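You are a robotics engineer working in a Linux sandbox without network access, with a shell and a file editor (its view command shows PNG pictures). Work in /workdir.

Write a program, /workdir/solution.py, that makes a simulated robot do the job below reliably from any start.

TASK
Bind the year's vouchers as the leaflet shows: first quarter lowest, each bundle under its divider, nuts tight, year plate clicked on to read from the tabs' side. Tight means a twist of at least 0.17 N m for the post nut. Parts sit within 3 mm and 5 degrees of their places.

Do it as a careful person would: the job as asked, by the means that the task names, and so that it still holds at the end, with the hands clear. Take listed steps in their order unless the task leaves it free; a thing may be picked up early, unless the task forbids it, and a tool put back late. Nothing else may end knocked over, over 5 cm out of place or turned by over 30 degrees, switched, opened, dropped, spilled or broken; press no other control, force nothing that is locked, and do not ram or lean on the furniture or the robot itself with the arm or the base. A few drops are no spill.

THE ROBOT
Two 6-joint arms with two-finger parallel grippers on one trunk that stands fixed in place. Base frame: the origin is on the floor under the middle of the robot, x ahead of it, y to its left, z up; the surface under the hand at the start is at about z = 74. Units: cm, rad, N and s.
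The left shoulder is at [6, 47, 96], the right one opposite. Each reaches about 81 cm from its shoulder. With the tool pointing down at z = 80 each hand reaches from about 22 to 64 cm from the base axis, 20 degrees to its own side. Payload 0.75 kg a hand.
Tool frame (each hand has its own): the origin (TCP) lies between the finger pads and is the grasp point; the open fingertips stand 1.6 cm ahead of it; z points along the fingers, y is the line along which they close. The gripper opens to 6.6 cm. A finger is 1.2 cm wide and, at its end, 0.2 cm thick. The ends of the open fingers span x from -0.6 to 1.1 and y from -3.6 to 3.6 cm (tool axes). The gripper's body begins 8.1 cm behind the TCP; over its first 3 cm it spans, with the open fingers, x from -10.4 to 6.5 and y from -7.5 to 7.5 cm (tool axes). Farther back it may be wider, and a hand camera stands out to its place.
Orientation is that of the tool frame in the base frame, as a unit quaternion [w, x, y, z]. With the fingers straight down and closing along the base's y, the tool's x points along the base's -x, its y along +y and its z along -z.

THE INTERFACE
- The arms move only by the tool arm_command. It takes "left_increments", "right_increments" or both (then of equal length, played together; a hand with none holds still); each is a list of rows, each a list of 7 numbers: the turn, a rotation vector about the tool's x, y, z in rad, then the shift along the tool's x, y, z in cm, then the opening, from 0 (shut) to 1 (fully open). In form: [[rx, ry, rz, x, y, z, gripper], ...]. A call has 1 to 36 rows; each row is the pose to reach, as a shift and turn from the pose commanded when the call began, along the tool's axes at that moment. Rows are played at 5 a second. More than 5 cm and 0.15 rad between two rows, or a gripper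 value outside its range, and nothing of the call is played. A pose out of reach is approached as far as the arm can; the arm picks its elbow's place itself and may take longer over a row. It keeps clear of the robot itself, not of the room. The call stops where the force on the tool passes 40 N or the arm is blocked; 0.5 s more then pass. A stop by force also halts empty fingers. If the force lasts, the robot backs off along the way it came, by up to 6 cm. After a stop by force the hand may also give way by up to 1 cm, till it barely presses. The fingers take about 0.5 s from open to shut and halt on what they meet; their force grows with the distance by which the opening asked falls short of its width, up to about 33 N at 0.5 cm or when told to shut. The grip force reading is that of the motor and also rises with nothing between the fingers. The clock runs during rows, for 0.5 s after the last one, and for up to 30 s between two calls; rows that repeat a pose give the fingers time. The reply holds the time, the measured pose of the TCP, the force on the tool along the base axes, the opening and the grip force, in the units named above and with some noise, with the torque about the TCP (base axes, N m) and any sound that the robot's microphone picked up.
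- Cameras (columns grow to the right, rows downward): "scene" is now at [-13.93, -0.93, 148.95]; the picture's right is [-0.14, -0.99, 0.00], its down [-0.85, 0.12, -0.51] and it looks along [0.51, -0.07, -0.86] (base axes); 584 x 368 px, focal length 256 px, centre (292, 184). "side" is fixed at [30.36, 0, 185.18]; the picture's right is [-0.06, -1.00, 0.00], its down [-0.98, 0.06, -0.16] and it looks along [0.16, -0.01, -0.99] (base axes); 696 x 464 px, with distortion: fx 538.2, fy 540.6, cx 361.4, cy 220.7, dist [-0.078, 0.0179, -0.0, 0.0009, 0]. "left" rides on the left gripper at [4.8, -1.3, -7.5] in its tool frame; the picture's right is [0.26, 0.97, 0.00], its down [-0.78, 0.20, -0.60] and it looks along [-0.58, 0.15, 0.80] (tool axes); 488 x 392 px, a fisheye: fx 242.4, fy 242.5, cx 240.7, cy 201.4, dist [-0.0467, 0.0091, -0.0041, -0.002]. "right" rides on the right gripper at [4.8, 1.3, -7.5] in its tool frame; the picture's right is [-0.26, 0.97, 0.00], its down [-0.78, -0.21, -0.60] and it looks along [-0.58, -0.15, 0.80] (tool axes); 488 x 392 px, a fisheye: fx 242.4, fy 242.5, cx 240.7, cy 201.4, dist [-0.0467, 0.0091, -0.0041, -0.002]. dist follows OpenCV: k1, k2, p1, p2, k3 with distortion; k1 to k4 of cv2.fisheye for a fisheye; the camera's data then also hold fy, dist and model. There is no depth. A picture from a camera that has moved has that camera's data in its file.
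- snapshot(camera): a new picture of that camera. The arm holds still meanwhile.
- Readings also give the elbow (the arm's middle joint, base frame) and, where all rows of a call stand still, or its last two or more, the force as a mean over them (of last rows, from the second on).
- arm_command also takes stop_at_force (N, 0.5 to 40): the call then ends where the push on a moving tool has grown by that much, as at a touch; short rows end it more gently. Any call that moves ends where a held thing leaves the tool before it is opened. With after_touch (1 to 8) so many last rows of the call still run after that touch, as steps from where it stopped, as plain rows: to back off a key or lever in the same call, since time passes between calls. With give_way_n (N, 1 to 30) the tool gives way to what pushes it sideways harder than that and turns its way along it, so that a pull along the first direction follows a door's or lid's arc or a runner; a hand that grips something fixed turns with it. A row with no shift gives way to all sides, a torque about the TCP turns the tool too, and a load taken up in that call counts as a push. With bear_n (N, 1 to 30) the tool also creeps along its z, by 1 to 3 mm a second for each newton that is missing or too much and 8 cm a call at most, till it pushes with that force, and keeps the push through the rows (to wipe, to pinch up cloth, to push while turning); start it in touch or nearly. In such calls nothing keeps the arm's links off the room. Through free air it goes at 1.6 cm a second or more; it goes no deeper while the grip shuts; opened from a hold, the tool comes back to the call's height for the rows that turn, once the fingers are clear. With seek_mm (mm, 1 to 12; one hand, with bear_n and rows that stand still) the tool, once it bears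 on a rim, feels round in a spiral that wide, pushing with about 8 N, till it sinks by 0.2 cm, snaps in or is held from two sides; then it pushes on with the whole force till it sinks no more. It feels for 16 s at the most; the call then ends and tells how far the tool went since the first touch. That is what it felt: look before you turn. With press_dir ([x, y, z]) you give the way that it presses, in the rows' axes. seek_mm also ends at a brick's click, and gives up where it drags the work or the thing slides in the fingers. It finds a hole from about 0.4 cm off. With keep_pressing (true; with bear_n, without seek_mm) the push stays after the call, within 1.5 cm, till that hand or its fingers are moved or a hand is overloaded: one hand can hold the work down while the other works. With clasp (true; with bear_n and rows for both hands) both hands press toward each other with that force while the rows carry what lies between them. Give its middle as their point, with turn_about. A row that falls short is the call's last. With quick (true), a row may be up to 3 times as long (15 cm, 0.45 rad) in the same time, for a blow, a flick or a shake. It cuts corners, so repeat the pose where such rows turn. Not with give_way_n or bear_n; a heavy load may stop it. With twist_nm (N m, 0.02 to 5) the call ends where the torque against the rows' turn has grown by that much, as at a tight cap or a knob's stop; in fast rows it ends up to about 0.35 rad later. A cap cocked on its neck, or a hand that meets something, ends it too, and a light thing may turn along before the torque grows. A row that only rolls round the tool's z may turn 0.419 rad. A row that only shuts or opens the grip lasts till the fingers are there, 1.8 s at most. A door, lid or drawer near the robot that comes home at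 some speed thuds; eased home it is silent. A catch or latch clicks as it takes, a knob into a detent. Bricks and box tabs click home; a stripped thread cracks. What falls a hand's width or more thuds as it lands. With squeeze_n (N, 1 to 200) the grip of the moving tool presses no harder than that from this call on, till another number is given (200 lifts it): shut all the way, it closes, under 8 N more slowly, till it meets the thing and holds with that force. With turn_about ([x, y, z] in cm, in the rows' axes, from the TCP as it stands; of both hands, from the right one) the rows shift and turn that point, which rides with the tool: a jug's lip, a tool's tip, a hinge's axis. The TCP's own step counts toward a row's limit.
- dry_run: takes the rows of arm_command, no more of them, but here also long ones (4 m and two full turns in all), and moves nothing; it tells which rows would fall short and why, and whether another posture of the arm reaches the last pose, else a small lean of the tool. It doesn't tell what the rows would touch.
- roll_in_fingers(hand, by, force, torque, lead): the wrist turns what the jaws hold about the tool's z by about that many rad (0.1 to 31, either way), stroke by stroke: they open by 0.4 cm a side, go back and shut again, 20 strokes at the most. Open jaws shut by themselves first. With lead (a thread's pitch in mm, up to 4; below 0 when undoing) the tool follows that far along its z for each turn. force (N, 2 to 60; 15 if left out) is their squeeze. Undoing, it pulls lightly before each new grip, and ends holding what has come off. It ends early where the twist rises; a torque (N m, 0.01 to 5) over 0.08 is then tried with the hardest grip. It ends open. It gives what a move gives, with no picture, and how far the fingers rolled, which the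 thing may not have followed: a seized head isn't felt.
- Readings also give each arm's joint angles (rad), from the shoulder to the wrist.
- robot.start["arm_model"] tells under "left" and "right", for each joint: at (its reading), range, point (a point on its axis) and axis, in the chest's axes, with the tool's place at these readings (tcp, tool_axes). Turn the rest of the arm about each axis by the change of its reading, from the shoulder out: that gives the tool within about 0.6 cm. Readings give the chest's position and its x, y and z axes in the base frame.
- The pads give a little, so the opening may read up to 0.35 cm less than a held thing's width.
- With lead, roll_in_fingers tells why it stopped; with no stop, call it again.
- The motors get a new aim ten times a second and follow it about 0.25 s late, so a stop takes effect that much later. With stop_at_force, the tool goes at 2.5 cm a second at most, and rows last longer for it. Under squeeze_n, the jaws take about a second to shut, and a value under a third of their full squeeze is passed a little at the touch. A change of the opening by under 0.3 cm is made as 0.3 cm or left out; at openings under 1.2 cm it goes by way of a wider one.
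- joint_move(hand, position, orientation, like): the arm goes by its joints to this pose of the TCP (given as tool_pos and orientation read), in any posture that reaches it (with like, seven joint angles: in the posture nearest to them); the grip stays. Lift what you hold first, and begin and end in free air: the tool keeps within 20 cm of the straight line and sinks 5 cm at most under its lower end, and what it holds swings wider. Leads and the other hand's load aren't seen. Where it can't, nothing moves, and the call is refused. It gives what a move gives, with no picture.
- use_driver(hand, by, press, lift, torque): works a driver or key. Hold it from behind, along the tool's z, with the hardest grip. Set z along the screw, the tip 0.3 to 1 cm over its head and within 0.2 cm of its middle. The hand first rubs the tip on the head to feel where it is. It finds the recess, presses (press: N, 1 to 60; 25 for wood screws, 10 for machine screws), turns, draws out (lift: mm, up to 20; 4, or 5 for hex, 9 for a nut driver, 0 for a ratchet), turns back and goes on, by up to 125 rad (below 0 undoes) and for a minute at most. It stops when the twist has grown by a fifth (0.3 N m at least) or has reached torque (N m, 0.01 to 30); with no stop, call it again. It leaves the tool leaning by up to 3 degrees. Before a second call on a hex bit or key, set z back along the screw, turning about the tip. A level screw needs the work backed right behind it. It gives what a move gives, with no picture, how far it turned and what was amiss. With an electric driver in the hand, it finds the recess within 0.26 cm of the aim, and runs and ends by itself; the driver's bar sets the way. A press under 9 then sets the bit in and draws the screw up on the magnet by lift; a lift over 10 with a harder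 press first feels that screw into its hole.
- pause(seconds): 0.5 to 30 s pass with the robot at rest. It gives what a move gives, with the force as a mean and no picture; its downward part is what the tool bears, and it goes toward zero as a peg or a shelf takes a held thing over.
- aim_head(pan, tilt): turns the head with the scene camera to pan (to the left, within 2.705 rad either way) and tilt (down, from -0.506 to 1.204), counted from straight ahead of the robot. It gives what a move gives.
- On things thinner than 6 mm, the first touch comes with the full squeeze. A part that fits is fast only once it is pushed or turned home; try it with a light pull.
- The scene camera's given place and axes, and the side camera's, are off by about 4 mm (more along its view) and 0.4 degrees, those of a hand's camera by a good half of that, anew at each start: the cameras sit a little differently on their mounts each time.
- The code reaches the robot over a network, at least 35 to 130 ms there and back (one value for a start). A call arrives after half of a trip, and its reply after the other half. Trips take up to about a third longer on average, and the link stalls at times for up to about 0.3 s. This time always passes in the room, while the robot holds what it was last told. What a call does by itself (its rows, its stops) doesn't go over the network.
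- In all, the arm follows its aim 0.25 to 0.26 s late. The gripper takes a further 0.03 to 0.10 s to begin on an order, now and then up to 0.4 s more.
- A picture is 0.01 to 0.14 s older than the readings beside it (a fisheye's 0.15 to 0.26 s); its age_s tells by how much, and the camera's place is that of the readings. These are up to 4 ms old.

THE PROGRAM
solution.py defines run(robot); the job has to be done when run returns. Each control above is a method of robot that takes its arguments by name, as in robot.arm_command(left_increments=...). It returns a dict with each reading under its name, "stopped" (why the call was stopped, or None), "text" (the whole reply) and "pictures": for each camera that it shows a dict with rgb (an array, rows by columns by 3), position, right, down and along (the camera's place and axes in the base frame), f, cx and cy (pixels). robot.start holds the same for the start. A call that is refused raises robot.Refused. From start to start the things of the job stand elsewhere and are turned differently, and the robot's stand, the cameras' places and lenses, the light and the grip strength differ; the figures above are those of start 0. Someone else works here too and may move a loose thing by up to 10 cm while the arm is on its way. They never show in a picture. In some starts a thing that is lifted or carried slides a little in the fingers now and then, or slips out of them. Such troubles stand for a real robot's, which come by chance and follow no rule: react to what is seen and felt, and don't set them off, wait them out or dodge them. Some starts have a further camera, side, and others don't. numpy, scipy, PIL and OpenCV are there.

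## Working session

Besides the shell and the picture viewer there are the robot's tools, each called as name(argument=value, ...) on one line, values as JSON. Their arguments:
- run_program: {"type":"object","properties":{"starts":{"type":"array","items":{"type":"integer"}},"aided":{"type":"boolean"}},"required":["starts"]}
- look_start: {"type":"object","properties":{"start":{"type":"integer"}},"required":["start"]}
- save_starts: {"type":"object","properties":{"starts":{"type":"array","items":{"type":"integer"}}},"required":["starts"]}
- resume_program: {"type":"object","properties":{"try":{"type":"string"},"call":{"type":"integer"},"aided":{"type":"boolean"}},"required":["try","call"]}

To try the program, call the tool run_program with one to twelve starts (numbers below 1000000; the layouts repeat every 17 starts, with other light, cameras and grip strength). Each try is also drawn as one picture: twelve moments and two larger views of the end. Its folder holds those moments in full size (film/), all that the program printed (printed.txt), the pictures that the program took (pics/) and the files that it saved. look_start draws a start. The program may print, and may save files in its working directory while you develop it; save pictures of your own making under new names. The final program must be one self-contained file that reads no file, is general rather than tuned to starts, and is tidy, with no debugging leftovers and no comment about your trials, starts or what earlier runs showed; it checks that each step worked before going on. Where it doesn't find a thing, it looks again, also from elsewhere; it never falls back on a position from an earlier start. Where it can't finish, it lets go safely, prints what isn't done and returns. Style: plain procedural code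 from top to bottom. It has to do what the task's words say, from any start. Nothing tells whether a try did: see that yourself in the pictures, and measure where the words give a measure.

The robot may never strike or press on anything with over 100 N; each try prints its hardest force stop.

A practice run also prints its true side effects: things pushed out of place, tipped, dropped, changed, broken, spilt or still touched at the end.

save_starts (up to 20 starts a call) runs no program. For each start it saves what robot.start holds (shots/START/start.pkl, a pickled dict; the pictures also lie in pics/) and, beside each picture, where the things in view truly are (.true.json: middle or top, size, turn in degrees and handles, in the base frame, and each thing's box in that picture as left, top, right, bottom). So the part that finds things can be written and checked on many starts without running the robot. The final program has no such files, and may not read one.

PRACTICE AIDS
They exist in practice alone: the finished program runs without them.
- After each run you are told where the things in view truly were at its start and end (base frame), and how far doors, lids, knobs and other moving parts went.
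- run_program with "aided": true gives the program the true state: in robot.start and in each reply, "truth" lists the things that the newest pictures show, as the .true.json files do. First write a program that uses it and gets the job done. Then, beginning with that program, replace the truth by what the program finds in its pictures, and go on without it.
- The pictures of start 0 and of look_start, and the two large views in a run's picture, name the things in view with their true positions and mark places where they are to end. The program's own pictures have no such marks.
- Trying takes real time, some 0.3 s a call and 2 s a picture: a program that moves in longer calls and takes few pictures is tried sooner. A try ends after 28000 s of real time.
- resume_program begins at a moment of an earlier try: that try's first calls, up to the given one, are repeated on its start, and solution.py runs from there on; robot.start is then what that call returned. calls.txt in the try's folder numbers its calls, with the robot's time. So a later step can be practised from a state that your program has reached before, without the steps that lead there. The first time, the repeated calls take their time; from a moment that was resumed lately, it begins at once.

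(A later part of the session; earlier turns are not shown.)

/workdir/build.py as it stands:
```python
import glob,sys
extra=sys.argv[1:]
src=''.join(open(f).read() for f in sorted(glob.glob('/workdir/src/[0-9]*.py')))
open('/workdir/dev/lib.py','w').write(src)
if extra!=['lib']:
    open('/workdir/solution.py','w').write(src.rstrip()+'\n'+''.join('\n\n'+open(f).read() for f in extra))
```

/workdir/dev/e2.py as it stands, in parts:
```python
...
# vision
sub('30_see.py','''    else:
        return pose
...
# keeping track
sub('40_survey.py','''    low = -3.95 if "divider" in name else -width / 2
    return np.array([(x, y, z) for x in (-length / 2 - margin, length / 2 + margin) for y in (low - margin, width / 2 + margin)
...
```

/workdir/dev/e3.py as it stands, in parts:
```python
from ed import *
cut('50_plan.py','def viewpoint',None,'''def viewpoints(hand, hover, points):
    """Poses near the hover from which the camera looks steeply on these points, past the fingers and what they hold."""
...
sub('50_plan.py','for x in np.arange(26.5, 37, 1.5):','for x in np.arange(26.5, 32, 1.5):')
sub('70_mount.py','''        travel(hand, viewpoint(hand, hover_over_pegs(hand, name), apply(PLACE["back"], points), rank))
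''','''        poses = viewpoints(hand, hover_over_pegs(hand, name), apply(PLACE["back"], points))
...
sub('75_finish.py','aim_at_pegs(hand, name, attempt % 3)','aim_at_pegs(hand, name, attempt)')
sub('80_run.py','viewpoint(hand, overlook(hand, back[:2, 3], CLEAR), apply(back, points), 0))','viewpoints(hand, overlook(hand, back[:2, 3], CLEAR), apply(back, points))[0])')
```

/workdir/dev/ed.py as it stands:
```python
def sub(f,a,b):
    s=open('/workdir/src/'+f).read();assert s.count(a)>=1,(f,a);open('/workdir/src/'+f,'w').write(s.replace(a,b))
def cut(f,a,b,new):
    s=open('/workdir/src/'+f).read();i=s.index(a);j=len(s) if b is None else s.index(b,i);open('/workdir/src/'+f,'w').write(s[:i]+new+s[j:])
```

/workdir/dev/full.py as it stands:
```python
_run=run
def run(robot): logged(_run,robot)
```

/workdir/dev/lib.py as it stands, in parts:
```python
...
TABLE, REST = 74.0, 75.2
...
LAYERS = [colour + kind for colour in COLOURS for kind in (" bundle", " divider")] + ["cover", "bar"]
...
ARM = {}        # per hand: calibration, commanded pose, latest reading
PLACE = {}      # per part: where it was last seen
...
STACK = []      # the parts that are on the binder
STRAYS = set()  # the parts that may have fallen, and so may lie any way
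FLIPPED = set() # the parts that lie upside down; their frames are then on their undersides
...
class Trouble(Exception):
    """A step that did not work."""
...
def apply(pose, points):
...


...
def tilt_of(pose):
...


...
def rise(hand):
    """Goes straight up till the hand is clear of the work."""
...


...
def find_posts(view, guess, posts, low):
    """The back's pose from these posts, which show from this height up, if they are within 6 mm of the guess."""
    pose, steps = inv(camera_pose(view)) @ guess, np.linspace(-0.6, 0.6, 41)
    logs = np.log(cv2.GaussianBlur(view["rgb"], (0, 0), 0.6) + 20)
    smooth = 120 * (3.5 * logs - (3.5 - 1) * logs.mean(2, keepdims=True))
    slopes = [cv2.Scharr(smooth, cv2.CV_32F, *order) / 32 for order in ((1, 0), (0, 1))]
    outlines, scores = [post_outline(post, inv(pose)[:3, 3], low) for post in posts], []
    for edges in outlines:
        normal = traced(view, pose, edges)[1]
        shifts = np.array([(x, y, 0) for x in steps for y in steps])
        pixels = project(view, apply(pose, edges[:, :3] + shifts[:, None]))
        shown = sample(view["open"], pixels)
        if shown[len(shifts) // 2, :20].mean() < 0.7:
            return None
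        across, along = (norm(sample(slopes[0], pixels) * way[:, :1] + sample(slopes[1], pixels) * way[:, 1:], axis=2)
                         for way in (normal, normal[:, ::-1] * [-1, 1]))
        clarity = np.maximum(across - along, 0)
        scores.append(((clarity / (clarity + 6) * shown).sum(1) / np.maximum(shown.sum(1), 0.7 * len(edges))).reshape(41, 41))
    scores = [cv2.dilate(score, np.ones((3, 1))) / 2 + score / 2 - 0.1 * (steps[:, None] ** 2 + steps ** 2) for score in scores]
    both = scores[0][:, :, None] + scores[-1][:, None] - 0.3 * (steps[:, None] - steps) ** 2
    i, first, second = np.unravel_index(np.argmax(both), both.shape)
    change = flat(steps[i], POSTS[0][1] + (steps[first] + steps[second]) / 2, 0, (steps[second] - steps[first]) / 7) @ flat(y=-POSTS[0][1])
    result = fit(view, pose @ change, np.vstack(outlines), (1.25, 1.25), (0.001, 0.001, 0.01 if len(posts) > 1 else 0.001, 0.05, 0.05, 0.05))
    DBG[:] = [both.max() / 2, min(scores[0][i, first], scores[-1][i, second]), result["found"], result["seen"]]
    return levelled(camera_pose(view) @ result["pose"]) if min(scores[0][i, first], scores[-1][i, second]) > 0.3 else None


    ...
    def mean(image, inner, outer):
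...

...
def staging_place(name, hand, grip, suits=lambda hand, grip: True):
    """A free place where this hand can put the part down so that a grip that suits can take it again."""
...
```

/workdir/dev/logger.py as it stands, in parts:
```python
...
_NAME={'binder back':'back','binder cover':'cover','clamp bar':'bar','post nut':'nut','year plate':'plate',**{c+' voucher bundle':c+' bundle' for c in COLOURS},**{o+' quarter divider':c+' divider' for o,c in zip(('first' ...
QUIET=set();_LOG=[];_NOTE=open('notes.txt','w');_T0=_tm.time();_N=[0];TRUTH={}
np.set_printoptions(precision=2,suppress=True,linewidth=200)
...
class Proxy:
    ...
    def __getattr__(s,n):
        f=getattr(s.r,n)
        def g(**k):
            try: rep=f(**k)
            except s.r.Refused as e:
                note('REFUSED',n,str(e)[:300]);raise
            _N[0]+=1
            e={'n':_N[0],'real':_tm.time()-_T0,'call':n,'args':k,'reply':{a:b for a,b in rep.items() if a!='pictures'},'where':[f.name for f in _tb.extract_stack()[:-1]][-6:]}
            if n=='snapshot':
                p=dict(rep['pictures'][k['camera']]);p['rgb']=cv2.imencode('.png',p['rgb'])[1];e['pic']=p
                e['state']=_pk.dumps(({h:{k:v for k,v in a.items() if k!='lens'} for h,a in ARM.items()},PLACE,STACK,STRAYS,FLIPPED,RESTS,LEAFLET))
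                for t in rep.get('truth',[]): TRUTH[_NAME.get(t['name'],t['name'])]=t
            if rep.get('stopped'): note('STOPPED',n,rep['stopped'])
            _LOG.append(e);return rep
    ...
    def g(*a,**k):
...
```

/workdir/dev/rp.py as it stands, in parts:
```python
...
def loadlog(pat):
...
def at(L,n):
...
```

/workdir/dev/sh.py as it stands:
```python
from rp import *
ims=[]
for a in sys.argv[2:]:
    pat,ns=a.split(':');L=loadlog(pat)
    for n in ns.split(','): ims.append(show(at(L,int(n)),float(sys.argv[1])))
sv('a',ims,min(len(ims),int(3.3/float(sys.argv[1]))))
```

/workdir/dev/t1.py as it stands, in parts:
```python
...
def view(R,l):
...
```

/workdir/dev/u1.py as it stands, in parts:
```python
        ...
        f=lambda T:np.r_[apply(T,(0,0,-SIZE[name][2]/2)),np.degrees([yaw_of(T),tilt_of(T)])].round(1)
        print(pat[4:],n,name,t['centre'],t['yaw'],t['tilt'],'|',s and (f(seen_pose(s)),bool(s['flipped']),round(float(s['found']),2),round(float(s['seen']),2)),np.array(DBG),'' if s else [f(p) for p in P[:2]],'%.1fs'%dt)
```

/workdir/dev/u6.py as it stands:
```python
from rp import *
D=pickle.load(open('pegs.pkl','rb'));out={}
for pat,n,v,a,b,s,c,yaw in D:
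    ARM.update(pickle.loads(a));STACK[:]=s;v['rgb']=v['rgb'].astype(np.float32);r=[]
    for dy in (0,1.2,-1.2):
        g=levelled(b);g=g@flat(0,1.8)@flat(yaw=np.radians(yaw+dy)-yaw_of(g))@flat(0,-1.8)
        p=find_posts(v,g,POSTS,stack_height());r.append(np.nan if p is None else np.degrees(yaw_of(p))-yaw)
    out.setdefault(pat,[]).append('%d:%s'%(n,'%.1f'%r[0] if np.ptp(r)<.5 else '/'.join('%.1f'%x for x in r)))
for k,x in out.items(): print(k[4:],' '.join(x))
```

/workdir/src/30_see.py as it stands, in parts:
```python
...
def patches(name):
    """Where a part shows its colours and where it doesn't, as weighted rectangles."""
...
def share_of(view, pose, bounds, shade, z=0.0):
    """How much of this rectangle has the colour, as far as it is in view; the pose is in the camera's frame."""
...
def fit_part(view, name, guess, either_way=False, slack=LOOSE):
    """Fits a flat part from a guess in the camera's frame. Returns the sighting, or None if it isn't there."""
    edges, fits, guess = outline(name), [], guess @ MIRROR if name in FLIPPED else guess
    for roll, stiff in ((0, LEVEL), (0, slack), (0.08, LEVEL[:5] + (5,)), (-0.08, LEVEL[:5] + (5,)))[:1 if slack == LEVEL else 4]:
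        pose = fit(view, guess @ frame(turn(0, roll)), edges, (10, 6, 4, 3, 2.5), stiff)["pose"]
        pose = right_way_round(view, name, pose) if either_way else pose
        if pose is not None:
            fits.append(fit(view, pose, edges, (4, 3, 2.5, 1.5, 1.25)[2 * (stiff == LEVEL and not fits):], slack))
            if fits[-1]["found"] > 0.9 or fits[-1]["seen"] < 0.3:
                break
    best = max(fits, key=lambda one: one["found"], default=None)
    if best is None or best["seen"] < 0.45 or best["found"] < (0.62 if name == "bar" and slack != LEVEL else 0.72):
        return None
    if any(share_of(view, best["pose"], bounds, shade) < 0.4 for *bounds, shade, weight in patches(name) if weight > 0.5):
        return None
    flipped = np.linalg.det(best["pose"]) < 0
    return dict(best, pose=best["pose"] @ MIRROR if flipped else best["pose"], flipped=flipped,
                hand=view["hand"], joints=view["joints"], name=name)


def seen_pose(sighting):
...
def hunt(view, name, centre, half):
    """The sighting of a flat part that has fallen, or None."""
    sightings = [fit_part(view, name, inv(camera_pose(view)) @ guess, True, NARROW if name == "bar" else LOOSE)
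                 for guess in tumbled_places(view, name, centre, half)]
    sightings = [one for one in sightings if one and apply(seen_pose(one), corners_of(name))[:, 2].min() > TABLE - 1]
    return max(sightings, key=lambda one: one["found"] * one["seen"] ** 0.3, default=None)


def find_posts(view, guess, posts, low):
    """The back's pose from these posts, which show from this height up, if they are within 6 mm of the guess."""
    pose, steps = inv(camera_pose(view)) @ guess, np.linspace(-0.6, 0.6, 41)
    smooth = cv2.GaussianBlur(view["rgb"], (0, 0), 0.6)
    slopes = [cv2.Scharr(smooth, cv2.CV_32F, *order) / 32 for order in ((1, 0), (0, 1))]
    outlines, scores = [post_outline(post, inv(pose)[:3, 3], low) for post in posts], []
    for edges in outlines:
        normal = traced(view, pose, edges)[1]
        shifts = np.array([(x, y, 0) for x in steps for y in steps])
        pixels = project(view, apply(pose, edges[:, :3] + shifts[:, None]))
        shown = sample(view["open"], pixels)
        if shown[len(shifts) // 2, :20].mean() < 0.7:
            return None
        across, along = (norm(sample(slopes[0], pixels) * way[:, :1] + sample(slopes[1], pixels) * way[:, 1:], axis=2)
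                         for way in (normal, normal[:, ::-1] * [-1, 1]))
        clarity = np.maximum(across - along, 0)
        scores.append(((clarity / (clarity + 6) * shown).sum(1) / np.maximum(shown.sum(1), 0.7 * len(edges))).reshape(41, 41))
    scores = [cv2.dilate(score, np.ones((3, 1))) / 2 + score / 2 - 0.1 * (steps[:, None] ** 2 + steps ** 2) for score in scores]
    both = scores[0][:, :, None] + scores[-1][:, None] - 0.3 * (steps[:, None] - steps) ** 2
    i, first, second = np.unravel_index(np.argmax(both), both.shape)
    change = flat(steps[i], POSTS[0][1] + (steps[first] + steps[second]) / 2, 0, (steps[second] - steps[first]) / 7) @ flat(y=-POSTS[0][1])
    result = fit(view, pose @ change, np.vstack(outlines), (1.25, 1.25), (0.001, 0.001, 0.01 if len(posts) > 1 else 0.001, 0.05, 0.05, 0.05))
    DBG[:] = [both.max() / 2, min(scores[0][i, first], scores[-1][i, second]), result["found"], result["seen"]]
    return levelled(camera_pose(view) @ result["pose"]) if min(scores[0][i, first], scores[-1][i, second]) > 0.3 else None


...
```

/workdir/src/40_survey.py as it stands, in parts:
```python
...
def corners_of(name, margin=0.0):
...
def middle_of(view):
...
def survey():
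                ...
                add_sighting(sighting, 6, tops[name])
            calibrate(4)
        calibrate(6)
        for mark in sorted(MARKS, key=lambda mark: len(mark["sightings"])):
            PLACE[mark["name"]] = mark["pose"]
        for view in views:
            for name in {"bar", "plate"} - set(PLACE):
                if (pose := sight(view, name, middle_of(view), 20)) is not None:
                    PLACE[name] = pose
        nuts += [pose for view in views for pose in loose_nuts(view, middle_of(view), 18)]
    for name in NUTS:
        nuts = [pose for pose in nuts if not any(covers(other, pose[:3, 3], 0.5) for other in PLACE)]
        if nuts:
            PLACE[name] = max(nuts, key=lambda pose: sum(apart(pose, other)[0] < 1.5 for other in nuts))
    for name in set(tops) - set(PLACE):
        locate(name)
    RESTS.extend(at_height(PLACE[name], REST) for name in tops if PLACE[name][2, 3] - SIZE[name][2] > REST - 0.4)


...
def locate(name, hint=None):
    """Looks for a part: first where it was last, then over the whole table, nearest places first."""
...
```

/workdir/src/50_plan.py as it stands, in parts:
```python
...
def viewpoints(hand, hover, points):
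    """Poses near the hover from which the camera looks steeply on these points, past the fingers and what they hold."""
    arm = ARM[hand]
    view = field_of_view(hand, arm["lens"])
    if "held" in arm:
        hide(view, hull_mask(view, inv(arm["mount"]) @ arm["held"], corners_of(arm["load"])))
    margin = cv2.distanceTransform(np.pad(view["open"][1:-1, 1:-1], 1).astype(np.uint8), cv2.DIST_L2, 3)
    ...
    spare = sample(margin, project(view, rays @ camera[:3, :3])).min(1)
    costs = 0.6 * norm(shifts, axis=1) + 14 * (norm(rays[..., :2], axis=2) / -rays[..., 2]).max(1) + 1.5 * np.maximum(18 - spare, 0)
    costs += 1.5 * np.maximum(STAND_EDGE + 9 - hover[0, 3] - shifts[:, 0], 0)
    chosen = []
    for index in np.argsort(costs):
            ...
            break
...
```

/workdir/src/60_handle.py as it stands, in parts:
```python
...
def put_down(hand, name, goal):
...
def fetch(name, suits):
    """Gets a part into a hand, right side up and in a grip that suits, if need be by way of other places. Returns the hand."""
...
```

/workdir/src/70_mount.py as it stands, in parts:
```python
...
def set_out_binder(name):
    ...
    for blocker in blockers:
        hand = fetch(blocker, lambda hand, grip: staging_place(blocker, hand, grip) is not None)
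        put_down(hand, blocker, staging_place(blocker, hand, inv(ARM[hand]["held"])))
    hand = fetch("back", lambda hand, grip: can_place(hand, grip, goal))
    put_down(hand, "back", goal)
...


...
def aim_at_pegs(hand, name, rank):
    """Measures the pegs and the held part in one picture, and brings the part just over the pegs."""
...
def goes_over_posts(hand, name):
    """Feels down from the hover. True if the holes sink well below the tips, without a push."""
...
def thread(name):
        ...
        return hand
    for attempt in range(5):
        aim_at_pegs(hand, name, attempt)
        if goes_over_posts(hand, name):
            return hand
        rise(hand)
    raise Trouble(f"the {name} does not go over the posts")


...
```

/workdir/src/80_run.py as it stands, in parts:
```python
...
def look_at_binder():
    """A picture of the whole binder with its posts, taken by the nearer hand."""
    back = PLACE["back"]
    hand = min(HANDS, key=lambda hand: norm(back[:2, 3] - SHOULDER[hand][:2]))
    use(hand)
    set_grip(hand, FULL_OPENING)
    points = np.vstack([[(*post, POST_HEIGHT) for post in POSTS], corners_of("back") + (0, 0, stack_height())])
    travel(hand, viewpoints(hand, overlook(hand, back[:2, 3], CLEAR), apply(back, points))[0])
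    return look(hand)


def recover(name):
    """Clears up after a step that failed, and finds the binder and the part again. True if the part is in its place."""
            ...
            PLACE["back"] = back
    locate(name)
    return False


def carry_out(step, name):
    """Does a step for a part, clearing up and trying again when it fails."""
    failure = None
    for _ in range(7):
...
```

```bash
cd /workdir/dev && cat > /tmp/e1.py <<'EOF'
from ed import *
sub('30_see.py','''    smooth = cv2.GaussianBlur(view["rgb"], (0, 0), 0.6)
    slopes = [cv2.Scharr(smooth,''','''    logs = np.log(cv2.GaussianBlur(view["rgb"], (0, 0), 0.6) + 20)
    hues = 120 * (2.5 * logs - 1.5 * logs.mean(2, keepdims=True))
    slopes = [cv2.Scharr(hues,''')
sub('30_see.py','''- 0.3 * (steps[:, None] - steps) ** 2''','''- 0.8 * np.maximum(np.abs(steps[:, None] - steps) - 0.1, 0) ** 2 - 0.2 * (steps[:, None] - steps) ** 2''')
EOF
cd /workdir && python3 build.py lib && cd dev && python3 u6.py; PYTHONPATH=. python3 /tmp/e1.py && cd .. && python3 build.py lib && cd dev && echo && python3 u6.py
```

```text
start13 74:0.4 87:0.1 118:0.6 130:-0.8 180:-0.5 216:-0.5 244:-0.5 275:-0.5 308:-0.5 337:0.7 370:-0.4 401:-0.5
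start22 69:0.3
start34 101:1.6/1.9/-0.3 124:nan/nan/nan 126:nan/nan/nan 128:nan/nan/nan 130:nan/nan/nan 160:-0.9/-0.6/-1.2 223:-1.5 236:nan/nan/nan 238:nan/nan/nan 240:nan/nan/nan 242:nan/nan/nan 268:0.3/3.8/0.1 282:nan/nan/nan 284:nan/nan/nan 286:nan/nan/nan 288:nan/nan/nan 316:-0.3/1.2/-1.0 330:nan/nan/nan 332:nan/nan/nan 334:-1.4/0.8/-1.4 336:nan/nan/nan
start3 95:0.3
start6 116:0.1
start9 110:0.1
start7 67:0.8 130:0.7 160:0.4/0.5/-0.6 277:0.2 294:nan/nan/nan 296:nan/nan/nan 298:nan/nan/nan 300:nan/nan/nan 329:0.3 344:-2.8/0.5/-3.2 355:nan/nan/nan 357:0.1 440:-0.2 468:-2.2/0.7/-2.4 481:-2.5/0.5/-2.6 496:nan/nan/nan 498:nan/nan/nan 500:nan/nan/nan 502:nan/nan/nan 533:0.8/0.8/-3.0 548:-3.1/0.8/-3.2 561:nan/nan/nan 563:nan/nan/nan 566:0.3 581:-0.1/-0.1/-3.0 592:-3.1/0.4/-3.1 633:-0.4/2.6/-3.4 646:-0.4/1.1/-1.0 657:0.2 697:0.3 725:-0.6/0.7/-0.6 754:nan/nan/nan 756:nan/nan/nan 759:nan/nan/nan 761:nan/nan/nan 794:0.2
start14 112:-0.2 166:-0.2 179:nan/nan/nan 181:0.6 253:0.7 316:0.9

start13 74:0.4 87:0.1 118:0.4 130:-0.9 180:-0.6/-0.5/-1.4 216:-0.6 244:-0.5 275:-0.5 308:-0.5 337:0.7 370:-0.4 401:-0.5
start22 69:0.3
start34 101:1.6/2.2/-0.3 124:nan/nan/nan 126:nan/nan/nan 128:nan/nan/nan 130:nan/nan/nan 160:-1.0/-0.5/-1.2 223:-1.4/1.4/-1.3 236:nan/nan/nan 238:nan/nan/nan 240:0.1/1.8/-1.0 242:nan/nan/nan 268:0.4/3.6/0.1 282:nan/nan/nan 284:nan/nan/nan 286:nan/nan/nan 288:-1.2/0.8/-1.7 316:1.1/1.3/-1.0 330:nan/nan/nan 332:nan/nan/nan 334:0.9/0.9/-1.3 336:1.1/1.9/-0.2
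start3 95:0.3
start6 116:0.2
start9 110:0.1
start7 67:0.8 130:0.7 160:0.5 277:0.2 294:nan/nan/nan 296:nan/nan/nan 298:nan/nan/nan 300:nan/nan/nan 329:0.3/0.4/-3.3 344:0.5/0.4/-3.0 355:nan/nan/nan 357:0.1 440:-0.2 468:0.6/0.7/-2.2 481:0.4/1.2/-2.7 496:nan/nan/nan 498:nan/nan/nan 500:nan/nan/nan 502:nan/nan/nan 533:0.5 548:0.3/0.5/-3.1 561:nan/nan/nan 563:nan/nan/nan 566:0.3 581:-0.1/-0.1/-3.1 592:-2.2/0.4/-2.3 633:-0.3/2.6/-3.0 646:-0.6/1.0/-0.6 657:0.2 697:0.3 725:0.5/1.0/-0.5 754:nan/nan/nan 756:nan/nan/nan 759:nan/nan/nan 761:nan/nan/nan 794:0.2/0.5/-0.4
start14 112:-0.2 166:-0.2 179:nan/nan/nan 181:0.6 253:0.7 316:0.9
```

```bash
cd /workdir/dev && cat u3.py; cat t1.py | head -40; python3 sh.py 1.0 030_start7:294,344,468 027_start34:124,240,268
```

```text
from rp import *
ims=[]
for a in sys.argv[1:]:
  pat,ns=a.split(':');L=loadlog(pat)
  for n in ns.split(','):
    v=at(L,int(n));name=ARM[v['hand']].get('load')
    if 'held' in ARM[v['hand']]: check_hold(v,name)
    b=find_posts(v,levelled(PLACE['back']),POSTS,stack_height());print(n,np.array(DBG),None if b is None else np.r_[b[:3,3],np.degrees(yaw_of(b))],v['truth']['back']['yaw'])
    b=PLACE['back'] if b is None else b
    pose=inv(camera_pose(v))@b;S=5
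    im=cv2.resize(v['rgb'].astype(np.uint8),None,fx=S,fy=S,interpolation=cv2.INTER_CUBIC)
    for p in POSTS:
        px=(project(v,apply(pose,post_outline(p,inv(pose)[:3,3],stack_height())[:,:3]))+.5)*S-.5
        j=im.copy()
        for q in px: cv2.circle(j,tuple(q.round().astype(int).tolist()),1,(0,255,0),-1)
        c=px[:20].mean(0).astype(int)+200;j=np.pad(j,((200,200),(200,200),(0,0)));ims.append(j[c[1]-110:c[1]+110,c[0]-110:c[0]+110][::-1,::-1])
sv('a',ims,6)
import lib,pickle,time,sys
from lib import *
from vis import sv
np.set_printoptions(precision=2,suppress=True,linewidth=220)
NAME={'binder back':'back','binder cover':'cover','clamp bar':'bar','post nut':'first nut','year plate':'plate',**{c+' voucher bundle':c+' bundle' for c in COLOURS},**{o+' quarter divider':c+' divider' for o,c in zip(('first','second','third','fourth'),COLOURS)}}
def tp(t):
    n=NAME[t['name']];T=flat(*t['centre'][:2],t['foot_top_z'][0]+SIZE[n][2],np.radians(t['yaw']))
    return T@flat(0,.55) if 'divider' in n else T
class Fake:
    def __init__(s,L): s.start=L[0]['r']
    def snapshot(s,camera): return {'pictures':{camera:s.l['pic']}}
def view(R,l):
    R.l=l;take_readings(l['r']);return look(l['cam'])
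def load(s):
    L=[l for l in pickle.load(open(f'/workdir/runs/006_start{s}/log.pkl','rb')) if l['kind']=='pic']
    R=Fake(L);wake(R);return R,L
FL=['back']+LAYERS
if __name__=='__main__':
  for s in (0,18,36,54,72,90):
    R,L=load(s);t0=time.time()
    TR={NAME[t['name']]:tp(t) for l in L for t in l['truth'] if t['name'] in NAME}
    for h in HANDS:
        V=[view(R,l) for l in L if l['cam']==h and l['tag']=='survey']
        find_mount(V)
        for v in V:
            S=search(v,FL)
            for n,x in S.items(): add_sighting(x,6,resting_height(n))
            calibrate(4)
    calibrate(6)
    print(s,round(time.time()-t0,1),[(m['name'][:7],len(m['sightings']),round(float(apart(m['pose'],TR[m['name']])[0]),1),int(57*apart(m['pose'],TR[m['name']])[1])) for m in MARKS],set(FL)-{m['name'] for m in MARKS})
    print('  ',[(ARM[h]['mount']-CAMERA_MOUNT[h])[:3,3]*10 for h in HANDS],ARM['left']['errors'][:6]*57.3,ARM['right']['errors'][:6]*57.3)
  ims=[]
  for l in [l for l in L if l['tag']=='grip'][1::3]:
    v=view(R,l);im=(255*(v['rgb']/255)**.6);im[...,2]+=60*(1-v['open']);ims.append(im.clip(0,255).astype(np.uint8)[::-1,::-1])
  sv('a',ims)
```

View /workdir/pics/a.png

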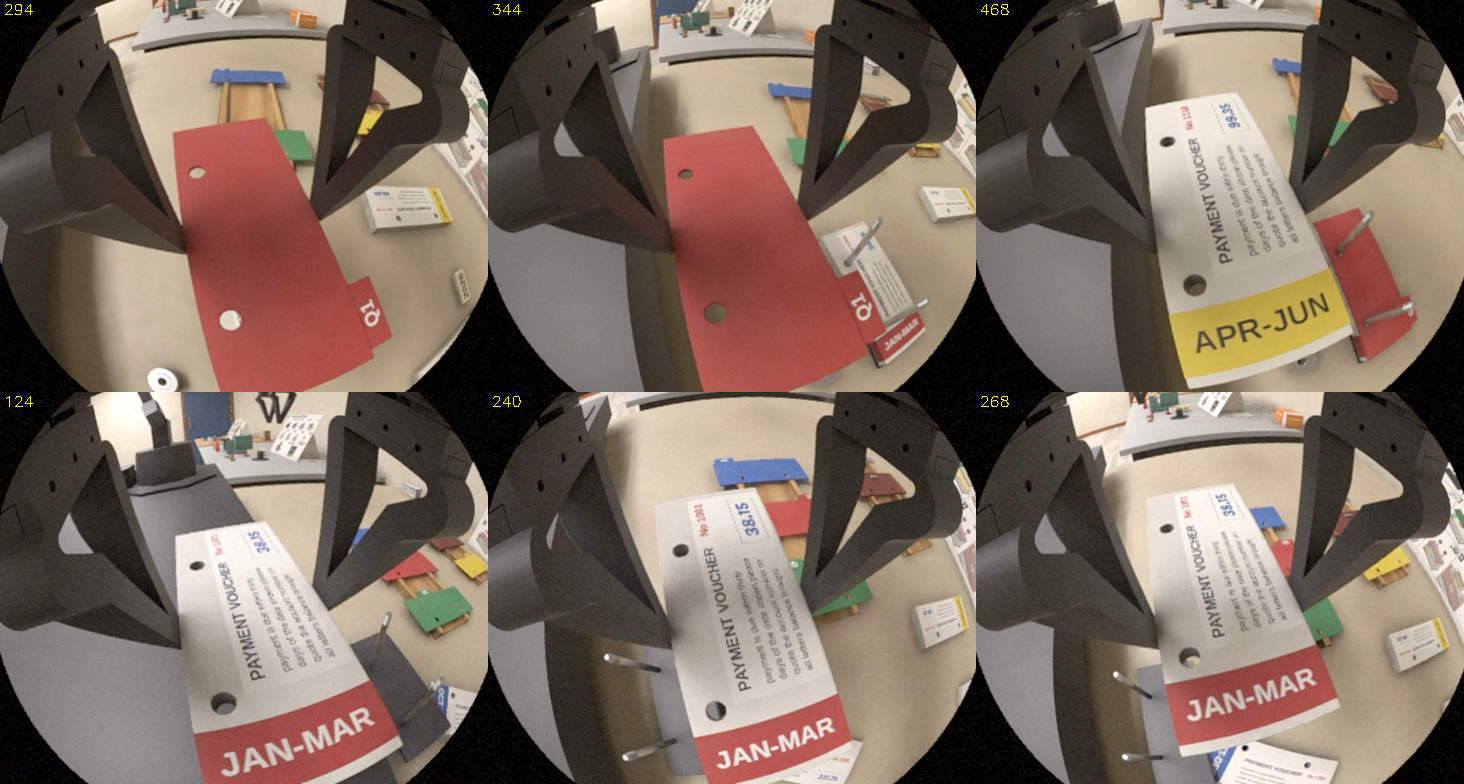

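```bash
cd /workdir/dev && cat > /tmp/e1.py <<'EOF'
from ed import *
sub('50_plan.py','''+ 1.5 * np.maximum(18 - spare, 0)
''','''+ 1.5 * np.maximum(18 - spare, 0)
    costs += 20 * (spare < 6)
''')
EOF
PYTHONPATH=. python3 /tmp/e1.py && cd .. && python3 build.py lib && cd dev && cat u4.py r1.py && python3 r2.py
```

```text
from rp import *
L=loadlog('030_start7');v=at(L,533);lens=v['picture']
for h in HANDS: ARM[h].update(errors=np.zeros(12),mount=CAMERA_MOUNT[h],lens=lens)
for bx,by in ((28,-1.5),(31,4.5)):
  PLACE['back']=flat(bx,by,74.4,np.pi/2)
  for name,k in (('yellow bundle',2),('blue divider',7)):
    STACK[:]=LAYERS[:k];seen=set()
    for cost,g,w in grips(name,flat(z=resting_height(name))):
        lean=round(np.arccos(-g[2,2]),2)
        for h in HANDS:
            key=(h,lean,round(yaw_of(g@pointing_down())))
            if key in seen or lean not in (0,.3,.6) or not can_mount(name,h,g): continue
            seen.add(key);ARM[h].update(held=inv(g),load=name,gap=5.6)
            points=[(x,y,z) for x,y,top in pegs_for(name) for z in np.linspace(min(max(stack_height(),3),top-.5),top,4)]
            viewpoints(h,hover_over_pegs(h,name),apply(PLACE['back'],points))
            print(bx,name[:8],h[0],lean,key[2],' '.join('(%d,%d,%.1f|%d %.2f)'%d for d in DBG))
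from layouts import *
LF=[(75,0),(76,2),(78,6),(75,-14),(74,-5),(77,-4),(77,6),(77,-1),(78,3),(76,-14),(71,4),(80,-7),(76,22),(75,-22),(76,3),(78,10),(75,-10)]
def setup(s):
    LEAFLET[:]=LF[s]
    for h in HANDS: ARM[h]={"errors":np.zeros(12),"mount":CAMERA_MOUNT[h],"opening":1.0}
    PLACE.clear();RESTS.clear();STACK.clear();k=0
    for t in LAY[s]:
        n=NAME.get(t['name'],t['name'])
        if n=='first nut': n=NUTS[k];k+=1
        if n in SIZE: PLACE[n]=flat(*t['centre'][:2],resting_height(n),np.radians(t['yaw']))
    RESTS.extend(at_height(PLACE[name], REST) for name in PLACE if resting_height(name) - SIZE[name][2] > TABLE + 0.5)
if __name__=='__main__':
  for s in range(17):
    setup(s)
    pl=binder_places();goal=pl[0][0]
    out=[]
    for n in ['back']+LAYERS+list(NUTS)+['plate']:
        if n not in PLACE: out.append(n+':MISSING');continue
        o=pickups(n,PLACE[n])
        g=goal if n=='back' else goal@flat(z=3)
        o2=[x for x in o if can_place(x[0],x[1],g,CLEAR)]
        def d(x): return '%s l%.2f o%.1f'%(x[0][0],np.arccos(-x[1][2,2]),x[1][0,3])
        if not o: out.append(n+':NONE(%.0f,%.0f,%.0f)'%(*PLACE[n][:2,3],np.degrees(yaw_of(PLACE[n]))))
        elif not o2: out.append(n+':regrasp '+d(o[0]))
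        elif np.arccos(-o2[0][1][2,2])>.01 or abs(o2[0][1][0,3])>2.5: out.append(n+':'+d(o2[0]))
    print(s,goal[:2,3],round(yaw_of(goal),2),pl[0][1],'|',' | '.join(out))
0 [26.5  4.5] 1.82 [] 6s| yellowB:drag r 10.5 | yellowD:stage l l0.72 o0.8>56,60
1 [28.   4.5] 1.57 [] 5s| greenB:drag r 15.0 | blueB:r l0.60 o0.3 | plate:stage l l0.45 o-0.4>47,12
2 [28.  -1.5] 1.57 [] 3s| greenB:r l0.60 o-1.7 | blueB:l l0.60 o0.7 | first nut:stage r l0.45 o-0.4>56,-27
3 [29.5 -1.5] 1.57 [] 4s| yellowD:stage l l0.60 o5.6>46,15 | first nut:stage r l0.15 o0.4>53,-21 | second nut:stage r l0.60 o0.2>53,-21 | plate:stage r l0.45 o-0.4>56,-27
4 [26.5 -1.5] 1.57 [] 4s| greenB:drag l 9.0 | first nut:stage l l0.72 o0.2>47,12 | second nut:stage r l0.45 o0.4>56,-27
5 [29.5 -1.5] 1.57 [] 5s| blueB:drag r 10.5 | blueB:l l0.60 o0.7 | first nut:stage r l0.15 o0.3>53,-21 | second nut:stage r l0.45 o-0.0>56,-27 | plate:drag r 10.5
6 [28.  3.] 1.57 [] 3s| greenB:l l0.60 o1.7 | first nut:stage r l0.45 o0.1>44,-9 | plate:stage r l0.72 o-0.0>56,-27
7 [29.5 -1.5] 1.57 ['first nut'] 3s| yellowB:l l0.60 o-0.3 | first nut:STUCK | plate:stage r l0.60 o0.3>50,-15
8 [26.5 -1.5] 1.57 [] 7s| yellowB:drag r 7.5
9 [28.  -1.5] 1.57 [] 3s| yellowD:stage l l0.60 o5.6>46,14 | first nut:stage r l0.72 o-0.3>56,-39
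10 [29.5  1.5] 1.57 [] 5s| greenB:stage r l0.60 o0.7>56,-27 | blueB:drag l 6.0
11 [29.5 -1.5] 1.57 [] 6s| yellowD:l l0.60 o0.8 | greenB:drag l 3.0 | greenB:l l0.60 o0.7 | first nut:stage r l0.15 o-0.0>56,-39
12 [26.5  4.5] 1.57 [] 7s| greenB:drag l 13.5 | first nut:stage r l0.30 o0.3>56,-30 | plate:stage r l0.60 o-0.3>53,-21
13 [28.  -1.5] 1.57 [] 7s| yellowB:drag r 10.5 | yellowD:l l0.60 o0.8 | plate:drag r 7.5
14 [29.5 -1.5] 1.57 [] 4s| yellowB:stage r l0.72 o-0.3>50,-18 | greenB:stage r l0.72 o-3.2>47,-12
15 [26.5  4.5] 1.57 [] 5s| yellowB:stage r l0.72 o-1.7>56,-27 | greenB:drag l 12.0 | plate:stage r l0.45 o-0.0>56,-27
16 [26.5 -1.5] 1.57 [] 4s| greenB:drag r 7.5 | blueB:stage r l0.72 o0.7>47,-12
```

```bash
cd /workdir/dev && cat > /tmp/e1.py <<'EOF'
from ed import *
sub('70_mount.py','''    for attempt in range(5):
        aim_at_pegs(hand, name, attempt)
        if goes_over_posts(hand, name):
            return hand
        rise(hand)
''','''    back = PLACE["back"]
    for attempt in range(5):
        aim_at_pegs(hand, name, attempt)
        if goes_over_posts(hand, name):
            return hand
        rise(hand)
        PLACE["back"] = back if attempt % 2 == 0 else PLACE["back"]
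''')
sub('70_mount.py','''        hand = fetch(blocker, lambda hand, grip: staging_place(blocker, hand, grip) is not None)
        put_down(hand, blocker, staging_place(blocker, hand, inv(ARM[hand]["held"])))
''','''        put_aside(blocker)
''')
open('/workdir/src/60_handle.py','a').write('''

def put_aside(name):
    """Moves a part that lies in the way to a free place."""
    hand = fetch(name, lambda hand, grip: staging_place(name, hand, grip) is not None)
    place = staging_place(name, hand, inv(ARM[hand]["held"]))
    if place is None:
        raise Trouble(f"there is no room for the {name}")
    put_down(hand, name, place)
''')
sub('30_see.py','''    sightings = [one for one in sightings if one and apply(seen_pose(one), corners_of(name))[:, 2].min() > TABLE - 1]
''','''    sightings = [one for one in sightings if one and one["found"] > (0.75 if name == "bar" else 0.84) and one["colour"] > 0.6
                 and apply(seen_pose(one), corners_of(name))[:, 2].min() > TABLE - 1]
''')
sub('30_see.py','''    if any(share_of(view, best["pose"], bounds, shade) < 0.4 for *bounds, shade, weight in patches(name) if weight > 0.5):
        return None
''','''    best["colour"] = min(share_of(view, best["pose"], bounds, shade) for *bounds, shade, weight in patches(name) if weight > 0.5)
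    if best["colour"] < 0.4:
        return None
''')
sub('40_survey.py','''            PLACE[name] = pose
            return
    raise Trouble(f"the {name} is nowhere''','''            PLACE[name] = pose
            return
        STRAYS.update({name} & set(PLACE))
    raise Trouble(f"the {name} is nowhere''')
sub('80_run.py','''    locate(name)
    return False
''','''    try:
        locate(name)
    except Trouble:
        uncover(name)
        locate(name)
    return False
''')
sub('80_run.py','''def recover(name):''','''def uncover(name):
    """Looks at the parts round the last place of a lost one, and puts aside those that have been knocked about."""
    for other in set(PLACE) & set(LAYERS) - set(STACK) - {name}:
        last = PLACE[other]
        if name in PLACE and norm((last - PLACE[name])[:2, 3]) < 30:
            locate(other)
            if other in STRAYS or norm((last - PLACE[other])[:3, 3]) > 1.5:
                put_aside(other)


def recover(name):''')
s=open('logger.py').read()
s=s.replace("        def g(**k):\n","        def g(**k):\n            if _tm.time()-_T0>_LIMIT[0]: raise SystemError('practice time is over')\n").replace("QUIET=set();","QUIET=set();_LIMIT=[4500];")
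open('logger.py','w').write(s)
EOF
PYTHONPATH=. python3 /tmp/e1.py && cd .. && python3 build.py lib && cd dev && sed -i "s/round(float(s\['seen'\]),2))/round(float(s['seen']),2),round(float(s['colour']),2))/" u1.py && python3 u1.py | cut -c1-170; python3 - <<'EOF'
from rp import *
L=loadlog('030_start3')
for n in (76,80,99):
    v=at(L,n)
    for name in ('red bundle','green divider'):
        STRAYS.add(name);FLIPPED.clear();s=hunt(v,name,middle_of(v),18)
        t=v['truth'].get(name);print(n,name,t and (t['centre'],t['yaw'],t['tilt']),s and (seen_pose(s)[:3,3],round(np.degrees(tilt_of(seen_pose(s)))),s['flipped'],round(s['found'],2),round(s['colour'],2)))
EOF
```

```text
start3 78 red bundle [33.6, -1.9, 74.9] 86.0 173 | (array([33.4, -1.5, 75.1, 86.7,  6.3]), True, 1.0, 0.74, 0.89) [0.06 2.39]  0.6s
start3 82 red bundle [33.6, -1.9, 74.9] 86.0 173 | (array([33.6, -1.7, 74.8, 87.1,  7.5]), True, 0.89, 0.74, 0.88) [0.01 2.09]  0.7s
start3 134 blue divider [30.0, -1.9, 79.6] 94.0 56 | (array([29.7, -1.6, 80. , 96.6, 57. ]), False, 0.9, 0.81, 0.97) [0.   0.86 0.   0.04]  0.6s
start3 138 blue divider [30.0, -1.9, 79.6] 94.0 56 | (array([29.7, -1.7, 80. , 96.5, 56.9]), False, 0.91, 0.71, 0.98) [1.25 0.49 0.   0.  ]  0.6s
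start3 162 blue bundle [38.0, -0.9, 75.8] 95.0 22 | (array([37.9, -0.5, 75.9, 94.9, 22.7]), False, 1.0, 1.0, 0.65) [ 0.09 -0.05]  0.7s
start3 166 blue bundle [38.0, -0.9, 75.8] 95.0 22 | (array([38. , -0.7, 75.8, 95.6, 21.5]), False, 0.94, 1.0, 0.68) [-0.06  0.02]  0.6s
start3 186 cover [32.8, -3.2, 77.7] 94.0 21 | (array([32.7, -2.8, 77.4, 94.2, 21.9]), False, 0.96, 0.97, 0.92) [ 0.  2. -2.]  0.5s
start3 190 cover [32.8, -3.2, 77.7] 94.0 21 | (array([32.8, -2.9, 77.3, 94.3, 21.4]), False, 0.94, 0.97, 0.95) [ 2.  0. -2.]  0.5s
start6 99 red bundle [31.4, 2.3, 75.0] 89.0 172 | (array([31.5,  2.2, 75. , 89. ,  8.4]), True, 1.0, 0.74, 0.92) [0.04 4.14]  0.6s
start6 103 red bundle [31.4, 2.3, 75.0] 89.0 172 | (array([31.5,  2.1, 75.1, 89.2,  9.2]), True, 0.97, 0.75, 0.92) [ 0.12 -0.02]  0.6s
start6 162 blue divider [30.3, 2.9, 77.3] 84.0 6 | (array([30. ,  2.8, 77.1, 83.5,  5.9]), False, 0.99, 0.92, 0.98) [0.   1.41 0.   0.5 ]  0.4s
start6 166 blue divider [30.3, 2.9, 77.3] 84.0 6 | (array([29.9,  2.7, 77.3, 83.5,  7.7]), False, 0.96, 0.92, 0.98) [0.   1.39 0.01 0.01]  0.5s
start6 189 blue bundle [30.2, 3.1, 77.8] 88.0 0 | (array([30.5,  3. , 77.8, 88. ,  0.7]), False, 0.99, 0.92, 0.73) [-0.    0.17]  0.6s
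start6 193 blue bundle [30.2, 3.1, 77.8] 88.0 0 | (array([30.4,  2.9, 77.9, 88. ,  1.9]), False, 0.97, 0.91, 0.7) [-0.03 -0.02]  0.6s
start6 218 cover [29.6, 2.8, 78.9] 90.0 0 | (array([29.9,  2.7, 78.6, 90. ,  0.7]), False, 0.92, 0.91, 0.93) [ 2.    0.   -1.99]  0.5s
start6 222 cover [29.6, 2.8, 78.9] 90.0 0 | (array([29.8,  2.6, 78.7, 89.9,  1. ]), False, 0.92, 0.89, 0.92) [0.42 0.01 1.15]  0.6s
start9 87 red bundle [31.8, -1.1, 74.9] 88.0 173 | (array([31.9, -1. , 75.2, 88. ,  7.3]), True, 0.99, 0.74, 0.92) [0.06 3.46]  0.6s
start9 91 red bundle [31.8, -1.1, 74.9] 88.0 173 | (array([31.9, -1.2, 74.9, 88.1,  7.1]), True, 1.0, 0.74, 0.93) [0.05 3.03]  0.5s
start9 159 blue divider [28.2, -1.6, 80.2] 90.0 30 | (array([27.9, -1.5, 80.7, 89.9, 30.8]), False, 0.93, 0.76, 0.99) [0.   1.38 0.   0.03]  0.5s
start9 163 blue divider [28.2, -1.6, 80.2] 90.0 30 | (array([27.8, -1.7, 80.5, 90.2, 30.3]), False, 0.96, 0.75, 0.99) [1.43 0.03 0.   0.  ]  0.5s
start9 188 blue bundle [34.3, -1.8, 76.2] 95.0 0 | (array([34.4, -1.7, 76.4, 94.8,  0.8]), False, 0.94, 0.91, 0.71) [-0.15  0.07]  0.6s
start9 192 blue bundle [34.3, -1.8, 76.2] 95.0 0 | (array([34.5, -1.9, 76.2, 95.1,  0.2]), False, 0.99, 0.99, 0.72) [ 0.08 -0.04]  0.8s
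76 red bundle ([35.6, 0.0, 74.5], 90.0, 0) None
76 green divider ([34.7, 4.0, 75.2], 17.0, 179) (array([34.78,  3.77, 75.23]), 1, np.True_, np.float64(0.92), np.float32(0.98))
80 red bundle ([35.6, 0.0, 74.5], 90.0, 0) None
80 green divider ([34.7, 4.0, 75.2], 17.0, 179) (array([34.69,  3.86, 75.36]), 0, np.True_, np.float64(0.98), np.float32(1.0))
99 red bundle ([35.6, 0.0, 74.5], 90.0, 0) None
99 green divider ([34.7, 4.0, 75.2], 17.0, 179) (array([34.67,  3.8 , 75.24]), 1, np.True_, np.float64(0.92), np.float32(1.0))
```

```bash
cd /workdir && python3 build.py dev/logger.py dev/full.py && python3 -c "import ast;ast.parse(open('solution.py').read())"
```

```text
(no output)
```

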